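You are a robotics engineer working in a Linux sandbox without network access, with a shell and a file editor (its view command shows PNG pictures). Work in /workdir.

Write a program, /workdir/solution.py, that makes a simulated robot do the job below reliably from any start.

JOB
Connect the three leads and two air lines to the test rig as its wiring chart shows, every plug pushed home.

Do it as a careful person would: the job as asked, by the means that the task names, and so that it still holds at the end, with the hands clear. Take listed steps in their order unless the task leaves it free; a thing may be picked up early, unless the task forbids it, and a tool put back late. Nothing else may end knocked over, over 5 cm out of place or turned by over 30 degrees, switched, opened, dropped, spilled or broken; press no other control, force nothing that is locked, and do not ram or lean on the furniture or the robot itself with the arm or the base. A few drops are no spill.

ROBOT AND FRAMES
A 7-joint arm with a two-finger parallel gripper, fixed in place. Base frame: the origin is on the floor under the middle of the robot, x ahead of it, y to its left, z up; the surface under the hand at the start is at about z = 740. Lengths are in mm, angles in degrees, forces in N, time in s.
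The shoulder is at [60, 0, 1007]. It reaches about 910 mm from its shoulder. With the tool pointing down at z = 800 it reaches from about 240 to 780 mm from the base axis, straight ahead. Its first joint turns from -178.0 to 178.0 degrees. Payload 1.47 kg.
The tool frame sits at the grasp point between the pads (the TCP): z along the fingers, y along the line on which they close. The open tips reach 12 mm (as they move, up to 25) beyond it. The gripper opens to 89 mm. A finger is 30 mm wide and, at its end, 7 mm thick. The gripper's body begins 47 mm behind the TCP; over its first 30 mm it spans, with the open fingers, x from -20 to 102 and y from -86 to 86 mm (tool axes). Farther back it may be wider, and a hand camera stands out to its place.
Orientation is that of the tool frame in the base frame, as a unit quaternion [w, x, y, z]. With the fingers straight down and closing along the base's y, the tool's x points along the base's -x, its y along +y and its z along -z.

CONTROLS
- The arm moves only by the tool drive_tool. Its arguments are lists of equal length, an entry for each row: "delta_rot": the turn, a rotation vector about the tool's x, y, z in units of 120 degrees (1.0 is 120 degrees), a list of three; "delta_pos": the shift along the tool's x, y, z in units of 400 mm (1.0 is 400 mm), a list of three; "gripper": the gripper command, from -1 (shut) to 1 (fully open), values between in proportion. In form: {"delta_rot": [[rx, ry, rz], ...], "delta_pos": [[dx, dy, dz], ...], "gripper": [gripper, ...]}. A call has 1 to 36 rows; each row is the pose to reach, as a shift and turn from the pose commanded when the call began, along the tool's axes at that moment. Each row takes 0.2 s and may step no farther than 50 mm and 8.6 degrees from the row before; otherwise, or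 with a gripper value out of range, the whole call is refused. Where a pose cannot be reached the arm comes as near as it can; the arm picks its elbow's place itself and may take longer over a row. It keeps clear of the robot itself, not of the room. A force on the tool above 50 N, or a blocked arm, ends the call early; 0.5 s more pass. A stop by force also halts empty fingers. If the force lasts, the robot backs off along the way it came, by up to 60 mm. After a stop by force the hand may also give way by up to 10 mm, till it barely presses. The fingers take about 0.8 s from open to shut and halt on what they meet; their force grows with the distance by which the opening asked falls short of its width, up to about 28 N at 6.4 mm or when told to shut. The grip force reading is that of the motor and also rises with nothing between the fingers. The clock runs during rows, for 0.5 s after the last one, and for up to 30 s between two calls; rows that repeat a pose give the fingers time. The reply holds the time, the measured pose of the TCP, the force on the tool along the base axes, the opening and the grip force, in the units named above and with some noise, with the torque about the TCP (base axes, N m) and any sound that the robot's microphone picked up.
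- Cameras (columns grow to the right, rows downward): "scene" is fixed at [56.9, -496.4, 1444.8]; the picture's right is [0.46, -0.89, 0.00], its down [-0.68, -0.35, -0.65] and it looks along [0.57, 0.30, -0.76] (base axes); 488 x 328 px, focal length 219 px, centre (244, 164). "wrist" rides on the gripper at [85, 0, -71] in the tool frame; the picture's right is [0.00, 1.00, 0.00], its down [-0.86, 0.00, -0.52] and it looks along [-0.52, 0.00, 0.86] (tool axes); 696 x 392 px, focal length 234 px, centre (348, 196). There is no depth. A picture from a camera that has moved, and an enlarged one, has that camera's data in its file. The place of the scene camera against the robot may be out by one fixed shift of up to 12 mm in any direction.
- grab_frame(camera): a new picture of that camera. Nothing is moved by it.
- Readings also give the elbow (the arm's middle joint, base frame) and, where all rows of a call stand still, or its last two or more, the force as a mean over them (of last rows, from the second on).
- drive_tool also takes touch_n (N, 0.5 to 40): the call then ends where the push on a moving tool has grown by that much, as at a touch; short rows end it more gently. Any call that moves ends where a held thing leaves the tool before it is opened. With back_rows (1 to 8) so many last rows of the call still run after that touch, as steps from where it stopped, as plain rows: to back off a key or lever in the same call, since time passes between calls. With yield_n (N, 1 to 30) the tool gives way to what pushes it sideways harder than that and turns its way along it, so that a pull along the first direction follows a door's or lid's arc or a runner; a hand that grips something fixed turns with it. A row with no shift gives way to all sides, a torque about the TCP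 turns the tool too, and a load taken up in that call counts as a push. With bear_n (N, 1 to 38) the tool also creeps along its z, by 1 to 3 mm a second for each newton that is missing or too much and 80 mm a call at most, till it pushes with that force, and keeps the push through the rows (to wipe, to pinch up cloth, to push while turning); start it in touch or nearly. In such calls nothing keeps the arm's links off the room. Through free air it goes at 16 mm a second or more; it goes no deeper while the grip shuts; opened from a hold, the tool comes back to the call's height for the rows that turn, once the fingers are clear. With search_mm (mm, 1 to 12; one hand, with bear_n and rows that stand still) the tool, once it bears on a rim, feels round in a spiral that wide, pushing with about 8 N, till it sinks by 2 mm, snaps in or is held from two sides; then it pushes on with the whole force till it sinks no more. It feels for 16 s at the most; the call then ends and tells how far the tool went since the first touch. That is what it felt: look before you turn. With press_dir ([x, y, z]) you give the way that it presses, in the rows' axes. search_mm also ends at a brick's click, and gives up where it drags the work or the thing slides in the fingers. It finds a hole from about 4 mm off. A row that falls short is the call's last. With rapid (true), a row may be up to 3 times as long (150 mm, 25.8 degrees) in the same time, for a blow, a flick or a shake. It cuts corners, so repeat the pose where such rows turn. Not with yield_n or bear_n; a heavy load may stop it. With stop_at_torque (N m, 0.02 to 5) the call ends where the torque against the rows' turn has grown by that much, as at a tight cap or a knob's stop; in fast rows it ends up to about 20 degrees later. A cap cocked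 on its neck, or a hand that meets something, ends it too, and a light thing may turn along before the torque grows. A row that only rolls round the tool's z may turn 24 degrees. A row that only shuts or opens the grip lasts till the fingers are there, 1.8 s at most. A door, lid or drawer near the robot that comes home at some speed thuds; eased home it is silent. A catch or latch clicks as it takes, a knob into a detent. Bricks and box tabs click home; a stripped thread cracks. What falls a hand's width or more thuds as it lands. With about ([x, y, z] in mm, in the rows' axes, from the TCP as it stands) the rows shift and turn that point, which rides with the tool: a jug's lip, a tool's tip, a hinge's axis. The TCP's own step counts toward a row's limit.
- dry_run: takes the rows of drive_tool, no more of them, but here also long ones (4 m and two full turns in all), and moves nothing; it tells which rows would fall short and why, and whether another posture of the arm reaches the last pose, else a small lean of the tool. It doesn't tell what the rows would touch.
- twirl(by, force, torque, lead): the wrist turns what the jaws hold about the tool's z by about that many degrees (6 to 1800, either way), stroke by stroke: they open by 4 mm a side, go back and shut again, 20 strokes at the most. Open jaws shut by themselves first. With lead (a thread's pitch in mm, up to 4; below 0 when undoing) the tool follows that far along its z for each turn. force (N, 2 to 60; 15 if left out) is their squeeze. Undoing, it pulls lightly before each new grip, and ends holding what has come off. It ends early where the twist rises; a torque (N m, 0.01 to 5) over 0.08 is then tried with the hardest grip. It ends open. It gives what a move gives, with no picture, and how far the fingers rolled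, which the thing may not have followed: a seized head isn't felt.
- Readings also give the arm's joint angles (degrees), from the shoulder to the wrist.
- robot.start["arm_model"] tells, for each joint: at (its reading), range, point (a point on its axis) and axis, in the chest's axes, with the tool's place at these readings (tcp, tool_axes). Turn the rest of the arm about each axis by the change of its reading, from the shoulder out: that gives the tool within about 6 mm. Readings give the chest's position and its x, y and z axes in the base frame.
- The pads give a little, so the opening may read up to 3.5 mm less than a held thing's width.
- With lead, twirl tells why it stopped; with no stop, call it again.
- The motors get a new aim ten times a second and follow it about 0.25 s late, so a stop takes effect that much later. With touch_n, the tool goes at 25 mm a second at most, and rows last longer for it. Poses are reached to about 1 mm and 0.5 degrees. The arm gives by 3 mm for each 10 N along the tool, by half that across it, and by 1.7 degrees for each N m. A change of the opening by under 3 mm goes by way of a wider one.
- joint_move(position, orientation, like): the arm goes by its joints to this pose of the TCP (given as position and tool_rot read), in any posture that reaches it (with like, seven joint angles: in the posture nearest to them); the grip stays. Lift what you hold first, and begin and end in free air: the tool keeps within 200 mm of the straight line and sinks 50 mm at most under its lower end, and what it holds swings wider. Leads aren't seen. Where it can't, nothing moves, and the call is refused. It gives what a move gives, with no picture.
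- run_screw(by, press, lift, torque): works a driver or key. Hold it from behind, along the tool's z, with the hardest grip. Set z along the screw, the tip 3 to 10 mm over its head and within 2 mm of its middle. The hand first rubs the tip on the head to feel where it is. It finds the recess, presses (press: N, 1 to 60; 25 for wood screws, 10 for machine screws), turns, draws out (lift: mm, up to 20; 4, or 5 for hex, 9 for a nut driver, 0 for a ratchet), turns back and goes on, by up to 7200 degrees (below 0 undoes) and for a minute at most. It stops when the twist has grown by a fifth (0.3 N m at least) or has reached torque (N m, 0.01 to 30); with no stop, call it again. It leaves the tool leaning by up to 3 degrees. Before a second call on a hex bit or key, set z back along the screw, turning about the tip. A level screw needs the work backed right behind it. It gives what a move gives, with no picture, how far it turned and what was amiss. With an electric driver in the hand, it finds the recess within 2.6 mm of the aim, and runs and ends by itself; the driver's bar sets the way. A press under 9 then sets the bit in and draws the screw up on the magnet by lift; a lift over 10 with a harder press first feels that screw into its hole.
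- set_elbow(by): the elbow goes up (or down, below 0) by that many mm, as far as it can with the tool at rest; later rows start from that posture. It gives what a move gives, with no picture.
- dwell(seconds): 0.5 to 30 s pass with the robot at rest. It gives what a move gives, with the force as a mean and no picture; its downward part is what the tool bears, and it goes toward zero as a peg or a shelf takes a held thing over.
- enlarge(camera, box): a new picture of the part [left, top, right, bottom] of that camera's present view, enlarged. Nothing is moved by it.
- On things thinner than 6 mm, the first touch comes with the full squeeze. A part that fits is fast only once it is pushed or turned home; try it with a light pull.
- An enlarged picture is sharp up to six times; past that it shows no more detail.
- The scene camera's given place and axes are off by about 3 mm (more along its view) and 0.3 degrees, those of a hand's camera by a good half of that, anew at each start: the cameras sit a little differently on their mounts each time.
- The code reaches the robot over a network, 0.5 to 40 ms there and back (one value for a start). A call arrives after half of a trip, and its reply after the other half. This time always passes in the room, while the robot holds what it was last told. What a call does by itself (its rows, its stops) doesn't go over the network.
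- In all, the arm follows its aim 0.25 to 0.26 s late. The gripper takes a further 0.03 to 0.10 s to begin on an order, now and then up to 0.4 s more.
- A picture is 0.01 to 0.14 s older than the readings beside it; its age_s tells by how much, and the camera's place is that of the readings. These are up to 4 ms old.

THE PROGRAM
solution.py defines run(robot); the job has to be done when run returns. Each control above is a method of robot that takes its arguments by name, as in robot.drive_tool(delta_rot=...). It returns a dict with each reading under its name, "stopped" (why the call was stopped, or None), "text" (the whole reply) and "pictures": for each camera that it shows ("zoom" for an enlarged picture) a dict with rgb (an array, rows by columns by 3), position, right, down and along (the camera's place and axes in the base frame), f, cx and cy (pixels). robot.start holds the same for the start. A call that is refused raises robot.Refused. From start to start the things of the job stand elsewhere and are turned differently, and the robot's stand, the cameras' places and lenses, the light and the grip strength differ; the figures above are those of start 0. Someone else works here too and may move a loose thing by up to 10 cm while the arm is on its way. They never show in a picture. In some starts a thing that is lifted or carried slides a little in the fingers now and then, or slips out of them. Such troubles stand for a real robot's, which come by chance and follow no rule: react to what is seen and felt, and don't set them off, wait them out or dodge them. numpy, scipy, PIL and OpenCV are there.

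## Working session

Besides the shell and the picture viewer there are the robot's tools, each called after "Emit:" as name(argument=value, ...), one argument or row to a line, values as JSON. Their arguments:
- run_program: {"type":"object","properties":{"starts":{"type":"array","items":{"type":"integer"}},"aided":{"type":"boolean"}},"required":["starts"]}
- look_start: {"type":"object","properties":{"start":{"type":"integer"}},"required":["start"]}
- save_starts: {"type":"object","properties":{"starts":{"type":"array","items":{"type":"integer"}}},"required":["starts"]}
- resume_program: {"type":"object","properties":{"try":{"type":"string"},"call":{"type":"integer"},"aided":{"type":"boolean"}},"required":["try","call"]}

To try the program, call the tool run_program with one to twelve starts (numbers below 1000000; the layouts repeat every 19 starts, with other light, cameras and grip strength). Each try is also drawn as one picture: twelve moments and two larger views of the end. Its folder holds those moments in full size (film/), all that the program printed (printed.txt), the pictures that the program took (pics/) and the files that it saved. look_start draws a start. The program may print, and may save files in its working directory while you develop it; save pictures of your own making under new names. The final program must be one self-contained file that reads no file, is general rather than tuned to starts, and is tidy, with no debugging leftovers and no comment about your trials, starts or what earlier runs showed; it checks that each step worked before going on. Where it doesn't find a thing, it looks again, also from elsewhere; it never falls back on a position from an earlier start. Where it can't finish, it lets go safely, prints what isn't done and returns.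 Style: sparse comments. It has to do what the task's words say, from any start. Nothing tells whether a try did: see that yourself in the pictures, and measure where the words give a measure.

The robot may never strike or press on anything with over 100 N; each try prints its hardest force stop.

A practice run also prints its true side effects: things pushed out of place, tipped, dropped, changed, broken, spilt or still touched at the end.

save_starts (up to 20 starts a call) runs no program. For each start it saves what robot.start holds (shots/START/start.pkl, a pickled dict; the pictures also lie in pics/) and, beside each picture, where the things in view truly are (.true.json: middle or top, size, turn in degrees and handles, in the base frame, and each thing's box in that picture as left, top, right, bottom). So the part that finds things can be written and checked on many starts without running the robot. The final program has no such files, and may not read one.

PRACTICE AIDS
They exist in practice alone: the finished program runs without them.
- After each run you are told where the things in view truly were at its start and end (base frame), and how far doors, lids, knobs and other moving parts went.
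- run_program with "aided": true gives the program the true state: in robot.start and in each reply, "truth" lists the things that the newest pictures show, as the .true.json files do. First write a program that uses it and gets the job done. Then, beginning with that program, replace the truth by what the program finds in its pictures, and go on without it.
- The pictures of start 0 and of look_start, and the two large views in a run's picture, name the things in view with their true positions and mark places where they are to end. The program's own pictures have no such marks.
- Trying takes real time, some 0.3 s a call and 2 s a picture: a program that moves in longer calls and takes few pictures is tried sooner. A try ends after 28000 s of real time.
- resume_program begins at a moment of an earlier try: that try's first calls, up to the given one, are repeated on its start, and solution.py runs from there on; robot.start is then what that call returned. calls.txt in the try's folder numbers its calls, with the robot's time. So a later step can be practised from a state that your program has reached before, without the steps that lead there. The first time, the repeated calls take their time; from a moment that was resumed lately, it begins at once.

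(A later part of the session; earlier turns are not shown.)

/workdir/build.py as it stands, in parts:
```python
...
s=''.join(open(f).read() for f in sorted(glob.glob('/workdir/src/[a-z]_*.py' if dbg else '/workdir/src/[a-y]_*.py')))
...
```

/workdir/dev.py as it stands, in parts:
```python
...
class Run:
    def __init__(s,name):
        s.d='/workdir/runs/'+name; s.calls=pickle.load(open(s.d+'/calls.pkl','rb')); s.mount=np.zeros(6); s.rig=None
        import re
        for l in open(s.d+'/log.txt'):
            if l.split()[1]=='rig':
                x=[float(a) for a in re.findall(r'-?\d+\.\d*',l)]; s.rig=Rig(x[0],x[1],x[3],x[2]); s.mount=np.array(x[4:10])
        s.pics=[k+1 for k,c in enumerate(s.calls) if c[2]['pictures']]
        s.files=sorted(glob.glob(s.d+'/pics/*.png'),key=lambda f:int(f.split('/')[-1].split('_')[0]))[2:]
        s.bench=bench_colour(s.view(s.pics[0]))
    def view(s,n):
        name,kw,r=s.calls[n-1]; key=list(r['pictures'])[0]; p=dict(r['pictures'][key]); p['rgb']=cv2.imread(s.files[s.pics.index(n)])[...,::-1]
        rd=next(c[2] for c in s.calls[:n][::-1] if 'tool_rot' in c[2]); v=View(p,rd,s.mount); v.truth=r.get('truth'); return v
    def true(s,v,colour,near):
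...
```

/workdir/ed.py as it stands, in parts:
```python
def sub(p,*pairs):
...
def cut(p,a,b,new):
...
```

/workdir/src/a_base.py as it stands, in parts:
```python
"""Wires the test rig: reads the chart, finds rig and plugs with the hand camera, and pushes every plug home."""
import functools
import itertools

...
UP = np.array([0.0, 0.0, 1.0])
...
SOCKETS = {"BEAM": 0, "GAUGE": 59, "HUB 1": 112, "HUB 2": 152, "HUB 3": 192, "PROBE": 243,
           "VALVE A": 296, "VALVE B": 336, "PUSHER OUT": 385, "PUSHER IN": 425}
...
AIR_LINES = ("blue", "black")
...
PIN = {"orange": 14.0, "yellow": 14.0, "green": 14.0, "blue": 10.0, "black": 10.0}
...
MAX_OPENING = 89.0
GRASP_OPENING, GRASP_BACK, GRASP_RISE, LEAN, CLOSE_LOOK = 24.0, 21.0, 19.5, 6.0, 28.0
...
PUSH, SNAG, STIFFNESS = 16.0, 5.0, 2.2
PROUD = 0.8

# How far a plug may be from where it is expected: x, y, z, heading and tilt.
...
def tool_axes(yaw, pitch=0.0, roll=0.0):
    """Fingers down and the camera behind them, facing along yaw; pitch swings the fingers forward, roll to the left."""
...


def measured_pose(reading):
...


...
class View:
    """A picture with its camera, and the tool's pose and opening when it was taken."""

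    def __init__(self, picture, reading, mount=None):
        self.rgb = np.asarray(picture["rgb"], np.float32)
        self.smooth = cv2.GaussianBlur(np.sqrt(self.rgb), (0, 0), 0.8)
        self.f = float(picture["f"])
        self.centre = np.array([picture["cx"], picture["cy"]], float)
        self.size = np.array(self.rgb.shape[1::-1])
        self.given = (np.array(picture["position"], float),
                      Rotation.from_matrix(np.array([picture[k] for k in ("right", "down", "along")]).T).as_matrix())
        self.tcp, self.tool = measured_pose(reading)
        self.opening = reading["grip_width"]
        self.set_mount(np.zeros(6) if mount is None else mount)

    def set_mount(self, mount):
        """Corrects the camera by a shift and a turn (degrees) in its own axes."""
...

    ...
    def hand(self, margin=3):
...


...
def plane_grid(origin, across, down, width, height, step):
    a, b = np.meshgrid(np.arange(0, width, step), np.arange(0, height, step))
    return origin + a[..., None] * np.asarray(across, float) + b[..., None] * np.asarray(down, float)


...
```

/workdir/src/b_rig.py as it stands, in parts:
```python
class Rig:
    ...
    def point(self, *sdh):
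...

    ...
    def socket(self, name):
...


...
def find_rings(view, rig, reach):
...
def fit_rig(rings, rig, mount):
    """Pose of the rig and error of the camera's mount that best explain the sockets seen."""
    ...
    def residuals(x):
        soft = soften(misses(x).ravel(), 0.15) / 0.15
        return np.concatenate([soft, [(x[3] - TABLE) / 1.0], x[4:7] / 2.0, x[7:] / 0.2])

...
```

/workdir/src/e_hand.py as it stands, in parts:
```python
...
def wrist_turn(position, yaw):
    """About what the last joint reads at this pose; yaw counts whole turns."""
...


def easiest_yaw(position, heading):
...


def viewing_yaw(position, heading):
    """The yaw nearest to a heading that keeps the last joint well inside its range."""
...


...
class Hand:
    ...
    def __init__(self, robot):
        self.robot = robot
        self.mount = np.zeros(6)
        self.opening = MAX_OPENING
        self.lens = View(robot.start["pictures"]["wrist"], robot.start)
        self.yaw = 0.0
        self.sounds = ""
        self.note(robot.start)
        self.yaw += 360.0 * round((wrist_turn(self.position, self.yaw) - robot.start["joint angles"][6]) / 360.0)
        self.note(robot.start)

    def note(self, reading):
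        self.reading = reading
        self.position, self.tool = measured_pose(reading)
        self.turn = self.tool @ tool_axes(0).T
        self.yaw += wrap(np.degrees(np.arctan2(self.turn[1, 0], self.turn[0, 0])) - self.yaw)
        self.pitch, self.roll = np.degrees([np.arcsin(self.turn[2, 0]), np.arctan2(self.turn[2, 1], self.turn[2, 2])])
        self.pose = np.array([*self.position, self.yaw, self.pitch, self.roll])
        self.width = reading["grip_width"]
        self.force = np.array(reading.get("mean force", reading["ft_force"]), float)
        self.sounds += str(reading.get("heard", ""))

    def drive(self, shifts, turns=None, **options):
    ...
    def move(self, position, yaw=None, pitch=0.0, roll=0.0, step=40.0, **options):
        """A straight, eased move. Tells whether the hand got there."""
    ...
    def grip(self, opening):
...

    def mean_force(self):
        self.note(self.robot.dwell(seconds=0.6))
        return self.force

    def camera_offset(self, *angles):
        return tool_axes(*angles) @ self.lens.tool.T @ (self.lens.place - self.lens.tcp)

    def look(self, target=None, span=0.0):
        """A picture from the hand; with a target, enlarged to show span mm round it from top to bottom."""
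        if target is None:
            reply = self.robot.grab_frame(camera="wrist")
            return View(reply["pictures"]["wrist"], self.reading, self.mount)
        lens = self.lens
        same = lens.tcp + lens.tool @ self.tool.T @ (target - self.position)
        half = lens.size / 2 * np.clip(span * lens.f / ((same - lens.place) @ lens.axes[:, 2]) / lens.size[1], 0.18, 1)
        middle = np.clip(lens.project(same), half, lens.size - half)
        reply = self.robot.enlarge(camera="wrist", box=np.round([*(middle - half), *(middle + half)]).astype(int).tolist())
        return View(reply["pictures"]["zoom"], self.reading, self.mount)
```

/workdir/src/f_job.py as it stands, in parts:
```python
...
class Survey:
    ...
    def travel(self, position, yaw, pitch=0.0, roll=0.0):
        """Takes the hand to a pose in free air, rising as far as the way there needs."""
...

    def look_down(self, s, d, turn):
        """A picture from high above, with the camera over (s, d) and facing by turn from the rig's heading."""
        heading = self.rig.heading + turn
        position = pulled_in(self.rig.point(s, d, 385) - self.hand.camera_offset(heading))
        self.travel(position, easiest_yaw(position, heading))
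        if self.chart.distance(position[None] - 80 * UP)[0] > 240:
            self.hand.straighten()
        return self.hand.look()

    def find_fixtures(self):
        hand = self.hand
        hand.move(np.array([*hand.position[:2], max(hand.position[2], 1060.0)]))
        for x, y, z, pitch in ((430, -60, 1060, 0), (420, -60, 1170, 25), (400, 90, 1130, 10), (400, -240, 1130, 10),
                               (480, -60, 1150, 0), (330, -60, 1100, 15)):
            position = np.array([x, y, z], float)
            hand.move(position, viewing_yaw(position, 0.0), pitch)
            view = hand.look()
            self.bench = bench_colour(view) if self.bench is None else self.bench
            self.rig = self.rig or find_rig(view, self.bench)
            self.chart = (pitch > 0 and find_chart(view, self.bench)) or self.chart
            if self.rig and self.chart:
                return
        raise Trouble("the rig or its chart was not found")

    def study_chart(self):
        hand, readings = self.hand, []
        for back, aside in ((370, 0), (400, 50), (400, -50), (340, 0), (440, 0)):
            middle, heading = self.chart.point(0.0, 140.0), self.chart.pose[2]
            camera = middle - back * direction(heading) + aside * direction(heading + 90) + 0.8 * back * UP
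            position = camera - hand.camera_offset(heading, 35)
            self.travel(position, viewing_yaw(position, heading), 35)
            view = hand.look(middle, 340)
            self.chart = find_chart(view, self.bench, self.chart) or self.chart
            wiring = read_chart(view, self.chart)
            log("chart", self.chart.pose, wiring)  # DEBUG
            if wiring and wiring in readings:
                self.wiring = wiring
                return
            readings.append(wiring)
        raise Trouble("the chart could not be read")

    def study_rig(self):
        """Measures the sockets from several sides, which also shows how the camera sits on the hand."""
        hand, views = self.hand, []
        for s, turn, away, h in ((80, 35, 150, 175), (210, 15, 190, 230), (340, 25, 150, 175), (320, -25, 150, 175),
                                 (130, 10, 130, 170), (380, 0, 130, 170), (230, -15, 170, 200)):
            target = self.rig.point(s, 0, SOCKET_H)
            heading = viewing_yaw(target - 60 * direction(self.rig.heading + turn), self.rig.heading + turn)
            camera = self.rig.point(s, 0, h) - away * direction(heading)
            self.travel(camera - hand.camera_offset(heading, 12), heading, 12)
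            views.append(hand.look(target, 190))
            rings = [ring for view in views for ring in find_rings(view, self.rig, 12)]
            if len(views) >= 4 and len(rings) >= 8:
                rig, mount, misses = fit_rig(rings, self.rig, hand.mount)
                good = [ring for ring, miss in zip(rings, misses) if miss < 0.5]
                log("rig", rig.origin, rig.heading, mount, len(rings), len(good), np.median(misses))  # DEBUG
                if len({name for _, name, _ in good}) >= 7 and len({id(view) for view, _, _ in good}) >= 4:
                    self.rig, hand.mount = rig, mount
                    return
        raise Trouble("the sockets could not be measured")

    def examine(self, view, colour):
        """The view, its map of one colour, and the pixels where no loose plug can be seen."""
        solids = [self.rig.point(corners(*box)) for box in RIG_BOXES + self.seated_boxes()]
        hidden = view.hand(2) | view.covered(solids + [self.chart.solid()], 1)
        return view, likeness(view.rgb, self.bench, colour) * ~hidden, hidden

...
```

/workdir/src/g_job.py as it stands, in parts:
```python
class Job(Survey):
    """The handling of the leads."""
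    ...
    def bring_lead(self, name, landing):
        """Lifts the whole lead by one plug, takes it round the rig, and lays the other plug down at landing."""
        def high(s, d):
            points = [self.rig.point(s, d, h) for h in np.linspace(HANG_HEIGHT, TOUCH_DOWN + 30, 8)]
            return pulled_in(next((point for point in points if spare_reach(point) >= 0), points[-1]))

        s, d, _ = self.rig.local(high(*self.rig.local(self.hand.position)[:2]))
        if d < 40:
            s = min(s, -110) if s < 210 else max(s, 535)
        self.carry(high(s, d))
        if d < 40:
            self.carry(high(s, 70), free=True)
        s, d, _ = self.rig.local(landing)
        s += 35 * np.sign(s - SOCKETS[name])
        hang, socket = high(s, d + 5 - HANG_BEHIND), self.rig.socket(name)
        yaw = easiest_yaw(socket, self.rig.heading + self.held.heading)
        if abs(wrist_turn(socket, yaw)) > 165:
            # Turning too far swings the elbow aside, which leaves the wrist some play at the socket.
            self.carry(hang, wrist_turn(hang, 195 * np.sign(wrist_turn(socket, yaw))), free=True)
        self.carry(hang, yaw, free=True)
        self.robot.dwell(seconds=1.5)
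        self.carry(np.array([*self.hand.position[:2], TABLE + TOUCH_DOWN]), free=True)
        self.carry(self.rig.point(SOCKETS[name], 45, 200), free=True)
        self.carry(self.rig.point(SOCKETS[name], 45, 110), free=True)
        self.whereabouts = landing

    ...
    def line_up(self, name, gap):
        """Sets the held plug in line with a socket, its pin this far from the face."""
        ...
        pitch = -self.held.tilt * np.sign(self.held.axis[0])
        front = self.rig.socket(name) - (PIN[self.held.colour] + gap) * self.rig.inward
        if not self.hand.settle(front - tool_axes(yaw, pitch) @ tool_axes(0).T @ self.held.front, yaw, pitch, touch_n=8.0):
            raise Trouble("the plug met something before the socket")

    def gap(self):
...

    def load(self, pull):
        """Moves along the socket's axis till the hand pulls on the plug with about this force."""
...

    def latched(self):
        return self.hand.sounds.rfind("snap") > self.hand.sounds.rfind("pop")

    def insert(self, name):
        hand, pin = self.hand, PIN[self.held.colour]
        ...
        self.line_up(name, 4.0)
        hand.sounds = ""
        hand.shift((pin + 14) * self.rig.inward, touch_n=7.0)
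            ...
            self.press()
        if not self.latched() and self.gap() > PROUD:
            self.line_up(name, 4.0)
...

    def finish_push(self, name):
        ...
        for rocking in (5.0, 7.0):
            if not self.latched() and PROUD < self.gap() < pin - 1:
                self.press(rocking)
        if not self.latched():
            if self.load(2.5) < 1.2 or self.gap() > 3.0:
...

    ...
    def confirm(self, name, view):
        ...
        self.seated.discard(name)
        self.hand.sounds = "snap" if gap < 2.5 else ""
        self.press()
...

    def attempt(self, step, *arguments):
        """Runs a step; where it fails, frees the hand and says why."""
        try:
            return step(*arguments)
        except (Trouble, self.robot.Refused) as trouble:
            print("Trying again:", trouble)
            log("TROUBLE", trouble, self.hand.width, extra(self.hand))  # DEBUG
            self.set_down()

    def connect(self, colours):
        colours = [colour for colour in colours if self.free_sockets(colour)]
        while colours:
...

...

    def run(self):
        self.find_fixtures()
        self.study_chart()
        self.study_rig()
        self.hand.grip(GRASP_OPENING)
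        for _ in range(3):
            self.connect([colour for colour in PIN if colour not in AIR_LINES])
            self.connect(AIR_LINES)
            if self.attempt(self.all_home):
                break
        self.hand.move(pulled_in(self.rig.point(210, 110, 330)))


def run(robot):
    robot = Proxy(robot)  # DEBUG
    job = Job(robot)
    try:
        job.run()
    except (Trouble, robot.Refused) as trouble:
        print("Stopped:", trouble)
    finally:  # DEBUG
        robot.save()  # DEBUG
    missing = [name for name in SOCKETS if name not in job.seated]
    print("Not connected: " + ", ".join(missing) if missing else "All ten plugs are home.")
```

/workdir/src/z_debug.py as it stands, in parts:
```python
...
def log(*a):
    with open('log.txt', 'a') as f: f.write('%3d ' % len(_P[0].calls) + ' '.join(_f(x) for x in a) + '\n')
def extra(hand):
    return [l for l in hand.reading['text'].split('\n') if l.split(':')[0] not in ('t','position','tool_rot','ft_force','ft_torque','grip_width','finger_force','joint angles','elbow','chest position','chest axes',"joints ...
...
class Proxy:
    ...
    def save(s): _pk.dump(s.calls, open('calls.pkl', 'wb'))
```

```bash
cd /workdir && cat > t_cam.py <<'EOF'
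from dev import *
import sys
for name in sys.argv[1:]:
    R=Run(name); data=[]
    for n in R.pics:
        nm,kw,r=R.calls[n-1]; p=list(r['pictures'].values())[0]
        prev=next(c for c in R.calls[:n-1][::-1] if 'tool_rot' in c[2]); tcp,tool=measured_pose(prev[2])
        data.append((tool,Rotation.from_matrix(np.array([p[k] for k in ('right','down','along')]).T).as_matrix()))
    N=data[0][0].T@data[0][1]
    rv=lambda v:Rotation.from_rotvec(v,degrees=True).as_matrix()
    f=lambda x:np.concatenate([Rotation.from_matrix(c.T@rv(x[:3])@t@N@rv(x[3:])).as_rotvec(degrees=True) for t,c in data]+[x[2:3]*0.01])
    x=least_squares(f,np.zeros(6)).x
    print(name,'base rot',x[:3],'resid',f(x)[:-1].reshape(-1,3).std(0),'N',Rotation.from_matrix(N@rv(x[3:])).as_euler('ZYX',degrees=True))
    T=[c[2]['truth'] for c in R.calls if c[2].get('truth')][-1]; T=T['things'] if isinstance(T,dict) else T
    first=[int(l.split()[0]) for l in open(R.d+'/log.txt') if l.split()[1]=='rig']
    ch=[int(l.split()[0]) for l in open(R.d+'/log.txt') if l.split()[1]=='chart'][-1]
    ns=[n for n in R.pics if ch<n<=first[-1]]
    views=[R.view(n) for n in ns]
    rings=[r for v in views for r in find_rings(v,R.rig,12)]
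    ys=[t['centre'] for c in R.calls[-12:] if c[2].get('truth') for t in (c[2]['truth']['things'] if isinstance(c[2]['truth'],dict) else c[2]['truth']) if 'plug' in t['name']]
    ys=np.array(ys); tx=np.round((R.rig.origin[0]-8)/50)*50+8; ty=np.median([y[1]+min(SOCKETS.values(),key=lambda s:abs(y[1]+s-R.rig.origin[1])) for y in ys])
    for mode in range(3):
        if mode==1:
            for v in views: v.given=(v.tcp+v.tool@np.array([85,0,-71.4]),v.given[1])
        if mode==2:
            for v in views: v.given=(v.given[0],v.tool@N@rv(x[3:]))
        rig,mount,m=fit_rig(rings,R.rig,np.zeros(6))
        print('   ',mode,rig.origin-(tx,ty,740),round(rig.heading,2),mount,np.percentile(m,[50,80,95]))
EOF
python t_cam.py 014_start15 014_start10 014_start2 014_start4 014_start5 014_start6 014_start9 014_start14 014_start17
```

```text
014_start15 base rot [-0.06 -0.03 -0.01] resid [0.05 0.05 0.05] N [ 89.96  -0.   -31.14]
    0 [1.05 1.4  0.09] -0.03 [-0.7   0.21  0.03  0.07  0.06  0.05] [0.31 0.7  1.26]
    1 [0.61 0.4  0.09] -0.08 [-1.18  0.64  0.04  0.13  0.08  0.06] [0.21 0.65 1.07]
    2 [ 0.11  1.08 -0.12] -0.06 [-0.71  0.19 -0.23  0.1   0.1   0.02] [0.23 0.81 1.13]
014_start10 base rot [0.02 0.03 0.03] resid [0.05 0.04 0.04] N [ 90.06  -0.   -31.15]
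    0 [-1.21 -1.05  0.15] 0.01 [-1.74 -0.99 -0.01 -0.1  -0.02 -0.16] [0.19 0.56 0.71]
    1 [-0.08 -0.73  0.02] -0.06 [-1.88 -0.75 -0.17 -0.03 -0.09 -0.09] [0.17 0.73 0.9 ]
    2 [-0.2  -0.75 -0.02] -0.01 [-2.21 -0.63 -0.13  0.    0.06 -0.15] [0.18 0.66 0.76]
014_start2 base rot [ 0.   -0.    0.06] resid [0.04 0.05 0.04] N [ 90.05  -0.01 -31.14]
    0 [-0.29 -0.91  0.06] 0.02 [-0.56 -1.26 -1.08  0.23  0.01  0.02] [0.07 0.15 0.24]
    1 [-0.45  0.11 -0.01] 0.06 [-0.35 -1.2  -1.21  0.23  0.01 -0.01] [0.06 0.09 0.15]
    2 [-0.49  0.15  0.12] 0.04 [-0.46 -1.41 -1.33  0.19  0.07 -0.05] [0.11 0.18 0.2 ]
014_start4 base rot [-0.02  0.02  0.07] resid [0.05 0.05 0.04] N [ 90.02   0.   -31.13]
    0 [-0.17 -0.73  0.26] 0.03 [-0.07 -2.39 -0.59  0.03 -0.03 -0.1 ] [0.08 0.11 0.2 ]
    1 [-0.86 -0.36  0.33] 0.01 [-0.65 -2.62 -1.03 -0.02 -0.01 -0.1 ] [0.1  0.24 0.35]
    2 [-0.04 -0.28  0.29] -0.09 [-0.41 -2.32 -0.67 -0.   -0.02 -0.11] [0.08 0.15 0.5 ]
014_start5 base rot [0.02 0.03 0.1 ] resid [0.05 0.04 0.04] N [ 90.06  -0.01 -31.15]
    0 [0.33 0.7  0.67] 0.03 [-0.73 -0.6   3.25  0.04 -0.1   0.11] [0.12 0.21 0.34]
    1 [-1.34  0.52  0.64] 0.18 [-0.72 -0.2   2.9   0.12 -0.1   0.  ] [0.12 0.2  0.29]
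    2 [-1.05  0.8   0.59] 0.09 [-0.36 -0.42  3.    0.11 -0.07  0.03] [0.06 0.09 0.11]
014_start6 base rot [-0.06 -0.07 -0.1 ] resid [0.05 0.05 0.05] N [ 89.92   0.   -31.14]
    0 [ 0.37 -0.94  0.34] -0.07 [-1.67 -1.91  0.14  0.34 -0.06 -0.14] [0.09 0.16 0.22]
    1 [-0.14 -0.05  0.36] -0.03 [-1.14 -1.53  0.48  0.35 -0.12 -0.15] [0.14 0.38 0.5 ]
    2 [0.13 0.36 0.22] -0.06 [-1.21 -1.25  0.54  0.34 -0.16 -0.13] [0.11 0.21 0.25]
014_start9 base rot [ 0.07 -0.03 -0.04] resid [0.04 0.04 0.04] N [ 89.99  -0.   -31.15]
    0 [-0.78  1.35  0.18] 0.06 [-0.52 -0.44  0.15  0.05 -0.06 -0.13] [0.06 0.14 0.17]
    1 [-0.49  0.76  0.04] 0.06 [-0.54 -0.35  0.29 -0.01 -0.04 -0.14] [0.07 0.12 0.16]
    2 [-0.68  0.37  0.25] 0.06 [-0.8  -0.42 -0.1  -0.02 -0.04 -0.08] [0.1  0.2  0.27]
014_start14 base rot [ 0.06 -0.03  0.08] resid [0.04 0.05 0.04] N [ 90.06   0.   -31.13]
    0 [ 0.14 -0.81  0.07] -0.1 [-0.57  0.26  1.49  0.11  0.03 -0.08] [0.07 0.28 0.36]
    1 [-0.84  0.45  0.12] 0.09 [-0.41  0.17  1.38  0.04  0.1  -0.26] [0.07 0.1  0.14]
    2 [-0.94  0.07  0.09] 0.08 [-0.64  0.04  1.33 -0.01  0.19 -0.26] [0.09 0.13 0.31]
014_start17 base rot [ 0.06 -0.04 -0.09] resid [0.05 0.04 0.05] N [ 89.97  -0.   -31.14]
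    0 [ 0.09 -0.15  0.18] 0.0 [ 0.76 -0.05  0.87 -0.02 -0.05 -0.28] [0.04 0.06 0.13]
    1 [-0.23  0.72  0.2 ] 0.02 [ 0.94  0.33  1.08 -0.02 -0.07 -0.3 ] [0.19 0.47 0.6 ]
    2 [-0.13  0.57  0.18] -0.02 [ 0.59  0.46  0.91 -0.04 -0.05 -0.16] [0.13 0.23 0.31]
```

```bash
cd /workdir && python - <<'EOF'
import pickle,glob,re,numpy as np
C=pickle.load(open('runs/014_start6/calls.pkl','rb'))
names={}
for c in C:
    T=c[2].get('truth')
    if T:
        if isinstance(T,dict): keys=list(T); T=T['things']
        for t in T: names.setdefault(t['name'],t)
for k,v in names.items(): print(k,{a:b for a,b in v.items() if a not in('name',)})
print(C[5][2]['tool_rot'],C[4][2].get('pictures'))
v=[]
for f in glob.glob('runs/01[34]_*/log.txt'):
    for l in open(f):
        m=re.search(r'first touch: \[(.*?)\]',l)
        if m: v.append(eval(m.group(1))+(int(f[5:8]),))
v=np.array(v); print(v[v[:,3]==14][:,:3].T)
EOF
cat runs/014_start6/printed.txt | tail; ls runs/014_start6; grep -n -B6 -A12 relay runs/014_start6/log.txt | cut -c1-180
```

```text
green lead {'centre': [297.0, 135.0, 743.0], 'corners': [[295.0, 53.0, 747.0], [347.0, 71.0, 747.0], [300.0, 196.0, 742.0], [260.0, 186.0, 742.0]], 'top_z': 747.0}
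green plug {'centre': [303.0, 31.0, 747.0], 'size': [14.0, 14.0, 52.0], 'yaw': -161.0, 'tilt': 90, 'foot_top_z': [740.0, 754.0]}
yellow lead {'centre': [393.0, 237.0, 743.0], 'corners': [[392.0, 156.0, 747.0], [444.0, 173.0, 747.0], [401.0, 295.0, 742.0], [358.0, 281.0, 742.0]], 'top_z': 747.0}
yellow plug {'centre': [399.0, 133.0, 747.0], 'size': [14.0, 14.0, 52.0], 'yaw': -161.0, 'tilt': 90, 'foot_top_z': [740.0, 754.0]}
orange lead {'centre': [624.0, 160.0, 743.0], 'corners': [[643.0, 82.0, 747.0], [689.0, 112.0, 747.0], [615.0, 219.0, 742.0], [578.0, 194.0, 742.0]], 'top_z': 747.0}
orange plug {'centre': [656.0, 62.0, 747.0], 'size': [14.0, 14.0, 52.0], 'yaw': -146.0, 'tilt': 90, 'foot_top_z': [740.0, 754.0]}
black air line {'centre': [369.0, -406.0, 743.0], 'corners': [[370.0, -464.0, 742.0], [405.0, -454.0, 742.0], [367.0, -325.0, 747.0], [316.0, -345.0, 747.0]], 'top_z': 747.0}
black plug {'centre': [308.0, -325.0, 747.0], 'size': [14.0, 14.0, 48.0], 'yaw': 21.0, 'tilt': 90, 'foot_top_z': [740.0, 754.0]}
blue air line {'centre': [482.0, -531.0, 743.0], 'corners': [[483.0, -593.0, 742.0], [529.0, -465.0, 747.0], [477.0, -449.0, 747.0], [451.0, -586.0, 742.0]], 'top_z': 747.0}
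blue plug {'centre': [483.0, -429.0, 747.0], 'size': [14.0, 14.0, 48.0], 'yaw': -16.0, 'tilt': 90, 'foot_top_z': [740.0, 754.0]}
wiring chart {'centre': [782.0, -240.0, 873.0], 'size': [420.0, 193.0, 265.0], 'yaw': -88.0, 'tilt': 0, 'foot_top_z': [740.0, 1005.0]}
All ten plugs are home.
calls.pkl
calls.txt
film
film.png
log.txt
pics
printed.txt
solution.py
13- 40   held -0.32 [ 0.7 -0.7 -0.2] [-0.5  0.1] 0.83 (TRUE [ 1.8 -0.5 -0.4] -0.71 90) 13.90
14- 52   held -0.25 [ 0.6  0.4 -0.1] [-0.1  0.4] 0.77 (TRUE [1.5 0.4 0.2] 0.23 90) 13.90
15- 55   push 10.92 [-0.4  1.7  1.3] (stopped in row 5: the force on the tool changed by as much as was asked; the commanded pose now lies on the row's line, as far along as the to
16- 56   press 0.00 () -1.30 [-9.7  2.2  6.3] (mean force: [-9.67, 2.24, 6.27] heard: snap)
17- 67    socket GAUGE -0.43 -0.04 [0.3 0.1] 1.00 (TRUE [-0.4  0.9 -0.4] 0.09 91)
18- 69   option green [298.1  24.    6.6] -48.00 0.82 2.56 0
19: 71 relay green [262.7  53.3   2. ] 303.56 48.52 [222.  64.   2.] -60
20- 86   pinched 3.20 [ 402.8 -203.9  765.4] 303.76
21- 94   option green [263.7  79.6   6.6] -112.00 0.76 0.09 0
22- 94 plug green [263.7  79.6   6.6] -112.00
23- 96   hover [ 370.3 -220.5  747.1 -115.1   -0.6] 0.94 (0.98)
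24- 99   close [ 370.1 -220.9  747.3 -115.4   -1. ] 0.91 (TRUE [-1.2  2.  -0.5] -0.59 89) [0. 0.] 24.40 180
25-104   gripped 13.40 [-21.5   0.  -19.9 180.    0.6]
26-105   held -0.19 [ 0.7 -1.2 -0.6] [ 0.1 -0.3] 0.75 (TRUE [ 0.9 -0.6 -0.4] 0.07 89) 13.40
27-113   held 0.06 [ 0.2  0.1 -0.1] [-1.2  0.6] 0.78 (TRUE [ 0.7  0.1 -0.2] -0.54 89) 13.60
28-118   push 4.62 [ 2.4  0.5 -1. ] (stopped in row 6: the force on the tool changed by as much as was asked; the commanded pose now lies on the row's line, as far along as the too
29-119   press 0.00 () -0.92 [-12.2   2.5   6.1] (mean force: [-12.16, 2.5, 6.1] heard: snap)
30-130    socket HUB 3 -0.21 -0.32 [0.1 0.1] 1.00 (TRUE [-0.2  0.9 -0.4] 0.09 90)
31-132 lead yellow {'orange': np.float64(297.5537252833613), 'yellow': np.float64(85.76628150234784)}Traceback (most recent call last):
  File "<stdin>", line 10, in <module>
KeyError: 'tool_rot'
```

```bash
cd /workdir && cat ed.py; python - <<'EOF'
import pickle,glob,re,numpy as np
C=pickle.load(open('runs/014_start6/calls.pkl','rb'))
for c in C[:12]:
    print(c[0],c[2].get('tool_rot'),c[2].get('position'),[ {k:p[k] for k in ('position','right','along')} for p in c[2]['pictures'].values()])
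v=[]
for f in glob.glob('runs/014_*/log.txt'):
    for l in open(f):
        m=re.search(r'first touch: \[(.*?)\]',l)
        if m: v.append(eval(m.group(1))+(int(f.split('start')[1].split('/')[0]),))
print(np.array(v).T)
EOF
grep -h "held" runs/014_*/log.txt | awk '{print $3}' | sort -n | awk '{a[NR]=$1} END{print a[1],a[2],a[3],a[4],a[int(NR/2)],a[NR-3],a[NR-2],a[NR-1],a[NR]}'; grep "held" runs/014_*/log.txt | awk '{ if ($3>1.2 || $3<-1.2) print}' | cut -c1-200
```

```text
def sub(p,*pairs):
    s=open(p).read()
    for a,b in pairs:
        assert s.count(a)==1,(p,a,s.count(a))
        s=s.replace(a,b)
    open(p,'w').write(s)
def cut(p,a,b,new):
    s=open(p).read(); i=s.index(a); j=s.index(b,i) if b else len(s); open(p,'w').write(s[:i]+new+s[j:])
drive_tool [0.0, 0.001, 1.0, 0.0] [460.5, 270.5, 1059.7] []
drive_tool [0.0, 0.497, 0.868, 0.001] [456.3, 214.1, 1060.2] []
drive_tool [0.0, 1.0, -0.009, -0.002] [444.8, 102.0, 1059.7] []
drive_tool [0.001, -0.494, 0.869, 0.0] [434.9, -9.4, 1060.2] []
drive_tool [0.002, -0.043, 0.999, -0.001] [429.5, -59.7, 1060.5] []
grab_frame None None [{'position': array([ 345.2,  -67.5, 1131.9]), 'right': array([-0.0845,  0.9965, -0.0021]), 'along': array([ 0.519 ,  0.0423, -0.8537])}]
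drive_tool [0.215, -0.037, 0.976, 0.007] [420.2, -59.3, 1168.7] []
grab_frame None None [{'position': array([ 314.1,  -67.7, 1197.5]), 'right': array([-0.0748,  0.9972, -0.0048]), 'along': array([ 0.8285,  0.0595, -0.5569])}]
drive_tool [0.3, -0.014, 0.954, 0.006] [498.1, -250.7, 1148.1] []
enlarge None None [{'position': array([ 388.6, -254.9, 1158.1]), 'right': array([-0.0294,  0.9996,  0.0012]), 'along': array([ 0.9136,  0.0273, -0.4057])}]
drive_tool [0.302, -0.013, 0.953, 0.003] [468.8, -198.4, 1170.4] []
enlarge None None [{'position': array([ 359.3, -202.2, 1180. ]), 'right': array([-0.0275,  0.9996, -0.0031]), 'along': array([ 0.916 ,  0.024 , -0.4005])}]
[[ 6.5  7.1  6.7  6.1  5.7  6.7  6.5  7.1  6.9  6.2  7.1  6.9 12.9 13.7
   8.6  6.7  7.2  6.7  7.1]
 [ 0.  -0.4 -0.1  0.3 -0.3  0.  -0.3 -0.3  0.1  0.  -0.2  0.2  0.5  0.6
   1.  -0.1 -0.5 -0.3  0.1]
 [ 0.7  0.6  1.2  0.5 -0.2  0.7  0.3  0.8  1.1  0.5  0.7  0.9  1.4  2.2
   1.4  0.4  1.3  0.9  0.9]
 [ 6.   6.   5.   5.  17.   2.   2.   2.   9.   9.   9.   9.  10.  10.
  10.  10.  15.   4.   4. ]]
-1.98 -1.88 -1.79 -1.28 -0.11 0.80 0.82 1.01 1.39
runs/014_start10/log.txt: 59   held -0.10 [ 0.8 -0.4 -0.9] [ 0.3 -0.3] 0.75 (TRUE [ 0.6  0.1 -0. ] 0.85 90) 14.20
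runs/014_start10/log.txt: 71   held -1.28 [ 1.1 -0.4  0.6] [-0.3 -0.1] 0.88 (TRUE [ 1.1 -0.5 -0.2] -0.66 90) 14.20
runs/014_start10/log.txt: 94   held -0.08 [ 0.6  0.3 -0.8] [-0.4 -0.7] 0.83 (TRUE [ 0.5  0.4 -0. ] 0.25 90) 13.70
runs/014_start10/log.txt:152   held -1.79 [ 1.4 -0.6  1.2] [-0.3  0.3] 0.85 (TRUE [ 1.7 -0.2  0.6] -0.12 90) 13.90
runs/014_start14/log.txt: 48   held -0.42 [ 0.8  0.3 -0.4] [-0.7 -0.5] 0.70 (TRUE [ 1.1  0.4 -0.1] -0.39 90) 14.00
runs/014_start14/log.txt: 60   held -0.63 [0.8 0.9 0.1] [-0.5  0.2] 0.88 (TRUE [ 0.4 -0.2  0.6] 0.11 90) 14.00
runs/014_start14/log.txt: 88   held -0.40 [ 1.   0.5 -0.3] [0.1 0.4] 0.81 (TRUE [-0.1  0.4 -0.1] 0.42 91) 13.70
runs/014_start14/log.txt: 96   held 0.25 [ 0.6  0.5 -0.8] [0.3 0.5] 0.85 (TRUE [0.4 0.1 0.4] -0.00 91) 14.00
runs/014_start15/log.txt: 42   held -0.19 [ 0.5 -0.1 -0.4] [ 0.1 -0.2] 0.95 (TRUE [-0.8  0.4 -0. ] -0.13 90) 13.70
runs/014_start15/log.txt: 55   held 0.72 [-0.7  0.1 -0.3] [-0.4 -0.1] 0.82 (TRUE [-1.1  0.3  0. ] 0.23 90) 13.70
runs/014_start15/log.txt: 85   held -0.14 [ 0.9  0.  -1. ] [ 0.2 -0.5] 0.98 (TRUE [-1.3  0.3 -0. ] -178.08 90) 13.60
runs/014_start15/log.txt: 92   held 0.82 [-0.7  0.3 -0.5] [-0.4 -0.2] 0.88 (TRUE [-1.5  0.5  0.2] -178.89 90) 13.60
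runs/014_start17/log.txt: 49   held -0.84 [ 0.3 -0.5  0.7] [-0.4 -0.5] 0.78 (TRUE [ 0.5 -0.5  0.8] 0.16 90) 13.30
runs/014_start17/log.txt: 60   held -1.04 [1.2 0.6 0.1] [-0.3 -0.5] 0.76 (TRUE [1.  0.  1.1] -0.11 89) 13.30
runs/014_start17/log.txt: 86   held 0.24 [ 0.5 -0.3 -1.1] [ 0.5 -0.4] 0.77 (TRUE [ 0.4  0.6 -0.2] 0.11 90) 13.60
runs/014_start17/log.txt: 92   held 0.11 [ 0.4  0.8 -0.7] [ 0.1 -0.4] 0.61 (TRUE [ 0.3 -0.1 -0.3] 0.34 90) 13.60
runs/014_start2/log.txt: 52   held -0.40 [ 1.   0.3 -0.4] [0.  0.1] 0.83 (TRUE [ 1.3  0.  -0.1] -0.26 90) 14.30
runs/014_start2/log.txt: 64   held -1.14 [1.5 0.2 0.3] [-0.1  0.7] 0.51 (TRUE [ 0.6 -0.4 -0.3] -0.34 90) 14.30
runs/014_start2/log.txt: 89   held -0.42 [ 0.9  0.1 -0.3] [-0.1  0.2] 0.69 (TRUE [ 1.5  0.5 -0.1] -177.86 91) 13.60
runs/014_start2/log.txt: 97   held -0.70 [1.2 0.3 0.1] [-0.4  1.1] 0.61 (TRUE [ 1.3 -0.6 -0.4] -177.89 90) 13.60
runs/014_start2/log.txt:142   held -1.88 [1.9 0.4 0.8] [-0.1  0.5] 0.86 (TRUE [1.5 0.3 0.7] -0.23 90) 13.90
runs/014_start4/log.txt: 47   held -0.42 [ 1.  -0.  -0.4] [-0.2  0. ] 0.78 (TRUE [ 1.   0.3 -0.3] 0.13 90) 14.00
runs/014_start4/log.txt: 56   held -0.81 [ 1.2  0.8 -0. ] [0.  0.3] 0.64 (TRUE [ 2.1 -0.  -0. ] 0.34 90) 14.00
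runs/014_start4/log.txt: 82   held -0.08 [ 0.6 -0.4 -0.6] [-0.1 -0.3] 0.66 (TRUE [ 1.4 -0.  -0.3] -179.03 90) 13.40
runs/014_start4/log.txt: 90   held -0.40 [1.3 1.  0.1] [-0.2  2.9] 0.63 (TRUE [ 0.5  0.1 -0.3] -161.77 94) 13.40
runs/014_start5/log.txt: 52   held -0.24 [ 0.5 -0.5 -0.4] [ 0.1 -0.7] 0.78 (TRUE [-0.5  0.4 -0.6] -0.39 89) 13.60
runs/014_start5/log.txt: 64   held 0.40 [ 0.1  0.  -0.8] [-0.3 -0.5] 0.68 (TRUE [-0.  -0.5 -0.5] 0.00 90) 13.80
runs/014_start5/log.txt: 90   held -0.41 [ 0.8 -0.6 -0.5] [ 0.  -0.8] 0.83 (TRUE [ 0.3  0.4 -0.7] -0.81 90) 13.50
runs/014_start5/log.txt: 95   held 0.58 [-0.3  0.2 -0.7] [-0.2 -0.5] 0.75 (TRUE [ 0.3  0.3 -0.7] -1.77 90) 13.80
runs/014_start6/log.txt: 40   held -0.32 [ 0.7 -0.7 -0.2] [-0.5  0.1] 0.83 (TRUE [ 1.8 -0.5 -0.4] -0.71 90) 13.90
runs/014_start6/log.txt: 52   held -0.25 [ 0.6  0.4 -0.1] [-0.1  0.4] 0.77 (TRUE [1.5 0.4 0.2] 0.23 90) 13.90
runs/014_start6/log.txt:316   held 1.39 [-0.4  0.6 -1.5] [-0.   0.2] 0.71 (TRUE [-0.4  0.7 -0.1] 0.66 91) 14.40
runs/014_start9/log.txt: 50   held -0.13 [ 0.9  0.7 -0.9] [ 0.2 -0.5] 0.93 (TRUE [-0.6  0.  -0.2] 0.31 91) 13.60
runs/014_start9/log.txt: 62   held 0.71 [-0.4 -0.5 -0.5] [-0.3  0.4] 0.86 (TRUE [-1.2 -0.2 -0.7] -0.34 91) 13.30
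runs/014_start9/log.txt: 90   held -0.32 [ 1.2 -0.2 -0.7] [0.1 0.4] 0.92 (TRUE [ 1.  -0.2 -0.2] 0.79 91) 14.00
runs/014_start9/log.txt: 97   held -1.19 [1. 0. 1.] [-0.2  0.8] 0.86 (TRUE [ 1.3  0.3 -0. ] 0.54 91) 14.00
runs/014_start9/log.txt:316   held -1.98 [ 2.2 -0.9  0.6] [0.3 0.2] 0.95 (TRUE [ 1.6 -0.2  0.6] 0.00 90) 13.60
```

```bash
cd /workdir && cp -r src src_old2 && python - <<'EOF'
from ed import *
sub('src/a_base.py',
('import functools\n','import contextlib\nimport functools\n'),
('PROUD = 0.8\n','PROUD, DROOP = 0.8, 0.6\n'),
('''    """A picture with its camera, and the tool's pose and opening when it was taken."""

    def __init__(self, picture, reading, mount=None):
''','''    """A picture from the hand. Its camera is placed from the tool's reading, so that eye and hand agree."""

    def __init__(self, picture, reading, camera, mount):
'''),
('''        self.given = (np.array(picture["position"], float),
                      Rotation.from_matrix(np.array([picture[k] for k in ("right", "down", "along")]).T).as_matrix())
        self.tcp, self.tool = measured_pose(reading)
        self.opening = reading["grip_width"]
        self.set_mount(np.zeros(6) if mount is None else mount)
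''','''        self.tcp, self.tool = measured_pose(reading)
        self.given = self.tcp + self.tool @ camera[0], self.tool @ camera[1]
        self.opening = reading["grip_width"]
        self.set_mount(mount)
'''))
sub('src/b_rig.py',('x[4:7] / 2.0, x[7:] / 0.2','x[4:7] / 2.5, x[7:] / 0.25'))
sub('src/e_hand.py',
('''        self.lens = View(robot.start["pictures"]["wrist"], robot.start)
        self.yaw = 0.0
        self.sounds = ""
        self.note(robot.start)
        self.yaw += 360.0 * round((wrist_turn(self.position, self.yaw) - robot.start["joint angles"][6]) / 360.0)
        self.note(robot.start)
''','''        self.yaw = 0.0
        self.latched = False
        self.note(robot.start)
        self.yaw += 360.0 * round((wrist_turn(self.position, self.yaw) - robot.start["joint angles"][6]) / 360.0)
        self.note(robot.start)
        picture = robot.start["pictures"]["wrist"]
        axes = Rotation.from_matrix(np.array([picture[k] for k in ("right", "down", "along")]).T).as_matrix()
        self.camera = (picture["position"] - self.position) @ self.tool, self.tool.T @ axes
        self.lens = View(picture, robot.start, self.camera, self.mount)
'''),
('''        self.sounds += str(reading.get("heard", ""))
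''','''        heard = str(reading.get("heard", ""))
        if "snap" in heard or "pop" in heard:
            self.latched = heard.rfind("snap") > heard.rfind("pop")
'''),
('''    def mean_force(self):
        self.note(self.robot.dwell(seconds=0.6))
        return self.force
''','''    def rest(self, seconds=0.6):
        self.note(self.robot.dwell(seconds=seconds))

    def mean_force(self):
        self.rest()
        return self.force
'''),
('return tool_axes(*angles) @ self.lens.tool.T @ (self.lens.place - self.lens.tcp)','return tool_axes(*angles) @ self.camera[0]'),
('''self.reading, self.mount)
        lens = self.lens
''','''self.reading, self.camera, self.mount)
        self.rest()
        lens = self.lens
'''),
('View(reply["pictures"]["zoom"], self.reading, self.mount)','View(reply["pictures"]["zoom"], self.reading, self.camera, self.mount)'))
sub('src/f_job.py',
('''    def look_down(self, s, d, turn):''','''    def go_near(self, position, *angles):
        """For a look, it is enough to get as near to a pose as the arm can."""
        with contextlib.suppress(Trouble):
            self.travel(position, *angles)

    def look_down(self, s, d, turn):'''),
('''        self.travel(position, easiest_yaw(position, heading))
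        if self.chart.distance''','''        self.go_near(position, easiest_yaw(position, heading))
        if self.chart.distance'''),
('''        hand.move(np.array([*hand.position[:2], max(hand.position[2], 1060.0)]))
''','''        self.rig = self.chart = None
        hand.move(np.array([*hand.position[:2], max(hand.position[2], 1060.0)]))
'''),
('self.travel(position, viewing_yaw(position, heading), 35)','self.go_near(position, viewing_yaw(position, heading), 35)'),
('self.travel(camera - hand.camera_offset(heading, 12), heading, 12)','self.go_near(camera - hand.camera_offset(heading, 12), heading, 12)'),
('''(80, 35, 150, 175), (210, 15, 190, 230), (340, 25, 150, 175), (320, -25, 150, 175),
                                 (130, 10, 130, 170), (380, 0, 130, 170), (230, -15, 170, 200)):''',
'''(80, 40, 150, 175), (200, 15, 165, 195), (340, 35, 150, 175), (320, -30, 150, 175),
                                 (150, -15, 130, 170), (110, 10, 130, 170), (380, 0, 130, 170), (230, -15, 170, 200)):'''),
('if len(views) >= 4 and len(rings) >= 8:','if len(views) >= 5 and len(rings) >= 8:'),
('''    def examine(self, view, colour):''','''    def survey(self):
        self.hand.grip(MAX_OPENING)
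        self.find_fixtures()
        self.study_chart()
        self.study_rig()
        self.hand.grip(GRASP_OPENING)
        return True

    def examine(self, view, colour):'''))
sub('src/g_job.py',
('self.robot.dwell(seconds=1.5)','self.hand.rest(1.5)'),
('front = self.rig.socket(name) - (PIN[self.held.colour] + gap) * self.rig.inward\n','front = self.rig.socket(name) - (PIN[self.held.colour] + gap) * self.rig.inward + DROOP * UP\n'),
('''    def latched(self):
        return self.hand.sounds.rfind("snap") > self.hand.sounds.rfind("pop")

''',''),
('hand.sounds = ""','hand.latched = False'),
('if not self.latched() and self.gap() > PROUD:','if not hand.latched and self.gap() > PROUD:'),
('if not self.latched() and PROUD <','if not self.hand.latched and PROUD <'),
('if not self.latched():','if not self.hand.latched:'),
('self.hand.sounds = "snap" if gap < 2.5 else ""','self.hand.latched = gap < 2.5'))
cut('src/g_job.py','    def attempt(self','    def connect(self, colours)','''    def attempt(self, step, *arguments):
        """Runs a step; where it fails, says why and frees the hand."""
        try:
            return step(*arguments)
        except (Trouble, self.robot.Refused, ValueError, IndexError, cv2.error) as trouble:
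            print("Setback:", trouble)
            log("TROUBLE", trouble, self.hand.width, extra(self.hand), tb(trouble))  # DEBUG
        if step != self.let_go:
            self.attempt(self.let_go if step == self.set_down else self.set_down)

''')
cut('src/g_job.py','    def run(self):',None,'''    def run(self):
        """Does the job; tells whether every plug was seen to be home in the end."""
        if not any(self.attempt(self.survey) for _ in range(3)):
            return False
        for _ in range(4):
            self.connect([colour for colour in PIN if colour not in AIR_LINES])
            self.connect(AIR_LINES)
            done = self.attempt(self.all_home)
            if done:
                break
        position = self.rig.point(210, 110, 330)
        self.attempt(self.go_near, position, easiest_yaw(position, self.rig.heading + 180))
        return done


def run(robot):
    robot = Proxy(robot)  # DEBUG
    job = Job(robot)
    if job.run():
        print("All ten plugs are home.")
    else:
        missing = [name for name in SOCKETS if name not in job.seated]
        print("Not connected: " + ", ".join(missing) if missing else "Not every plug was seen to be fully home.")
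    robot.save()  # DEBUG
''')
sub('src/z_debug.py',('def extra(hand):','''def tb(e):
    import traceback
    return '' if isinstance(e, Trouble) else traceback.format_exc()
def extra(hand):'''),
("            return o\n","            if len(s.calls) % 100 == 0: s.save()\n            return o\n"))
sub('dev.py',('''v=View(p,rd,s.mount); v.truth''','''v=View(p,rd,s.camera,s.mount); v.truth'''),
('''        s.bench=bench''','''        import json; j=json.load(open(sorted(glob.glob(s.d+'/pics/000_wrist*.json'))[0])); s.j=j
        n=s.pics[0]; p=list(s.calls[n-1][2]['pictures'].values())[0]; tcp,tool=measured_pose(next(c[2] for c in s.calls[:n][::-1] if 'tool_rot' in c[2]))
        s.camera=s.calls[0][2].get('camera') or ((p['position']-tcp)@tool,tool.T@Rotation.from_matrix(np.array([p[k] for k in ('right','down','along')]).T).as_matrix())
        s.bench=bench'''))
sub('dev.py',('''        import json; j=json.load(open(sorted(glob.glob(s.d+'/pics/000_wrist*.json'))[0])); s.j=j\n''',''))
sub('src/g_job.py',('    robot.save()  # DEBUG\n','    robot.calls[0][2]["camera"] = job.hand.camera  # DEBUG\n    robot.save()  # DEBUG\n'))
EOF
python build.py dbg; grep -n "sounds\|latched()" solution.py; python -m pyflakes solution.py 2>/dev/null | head
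```

```text
1436 lines
```

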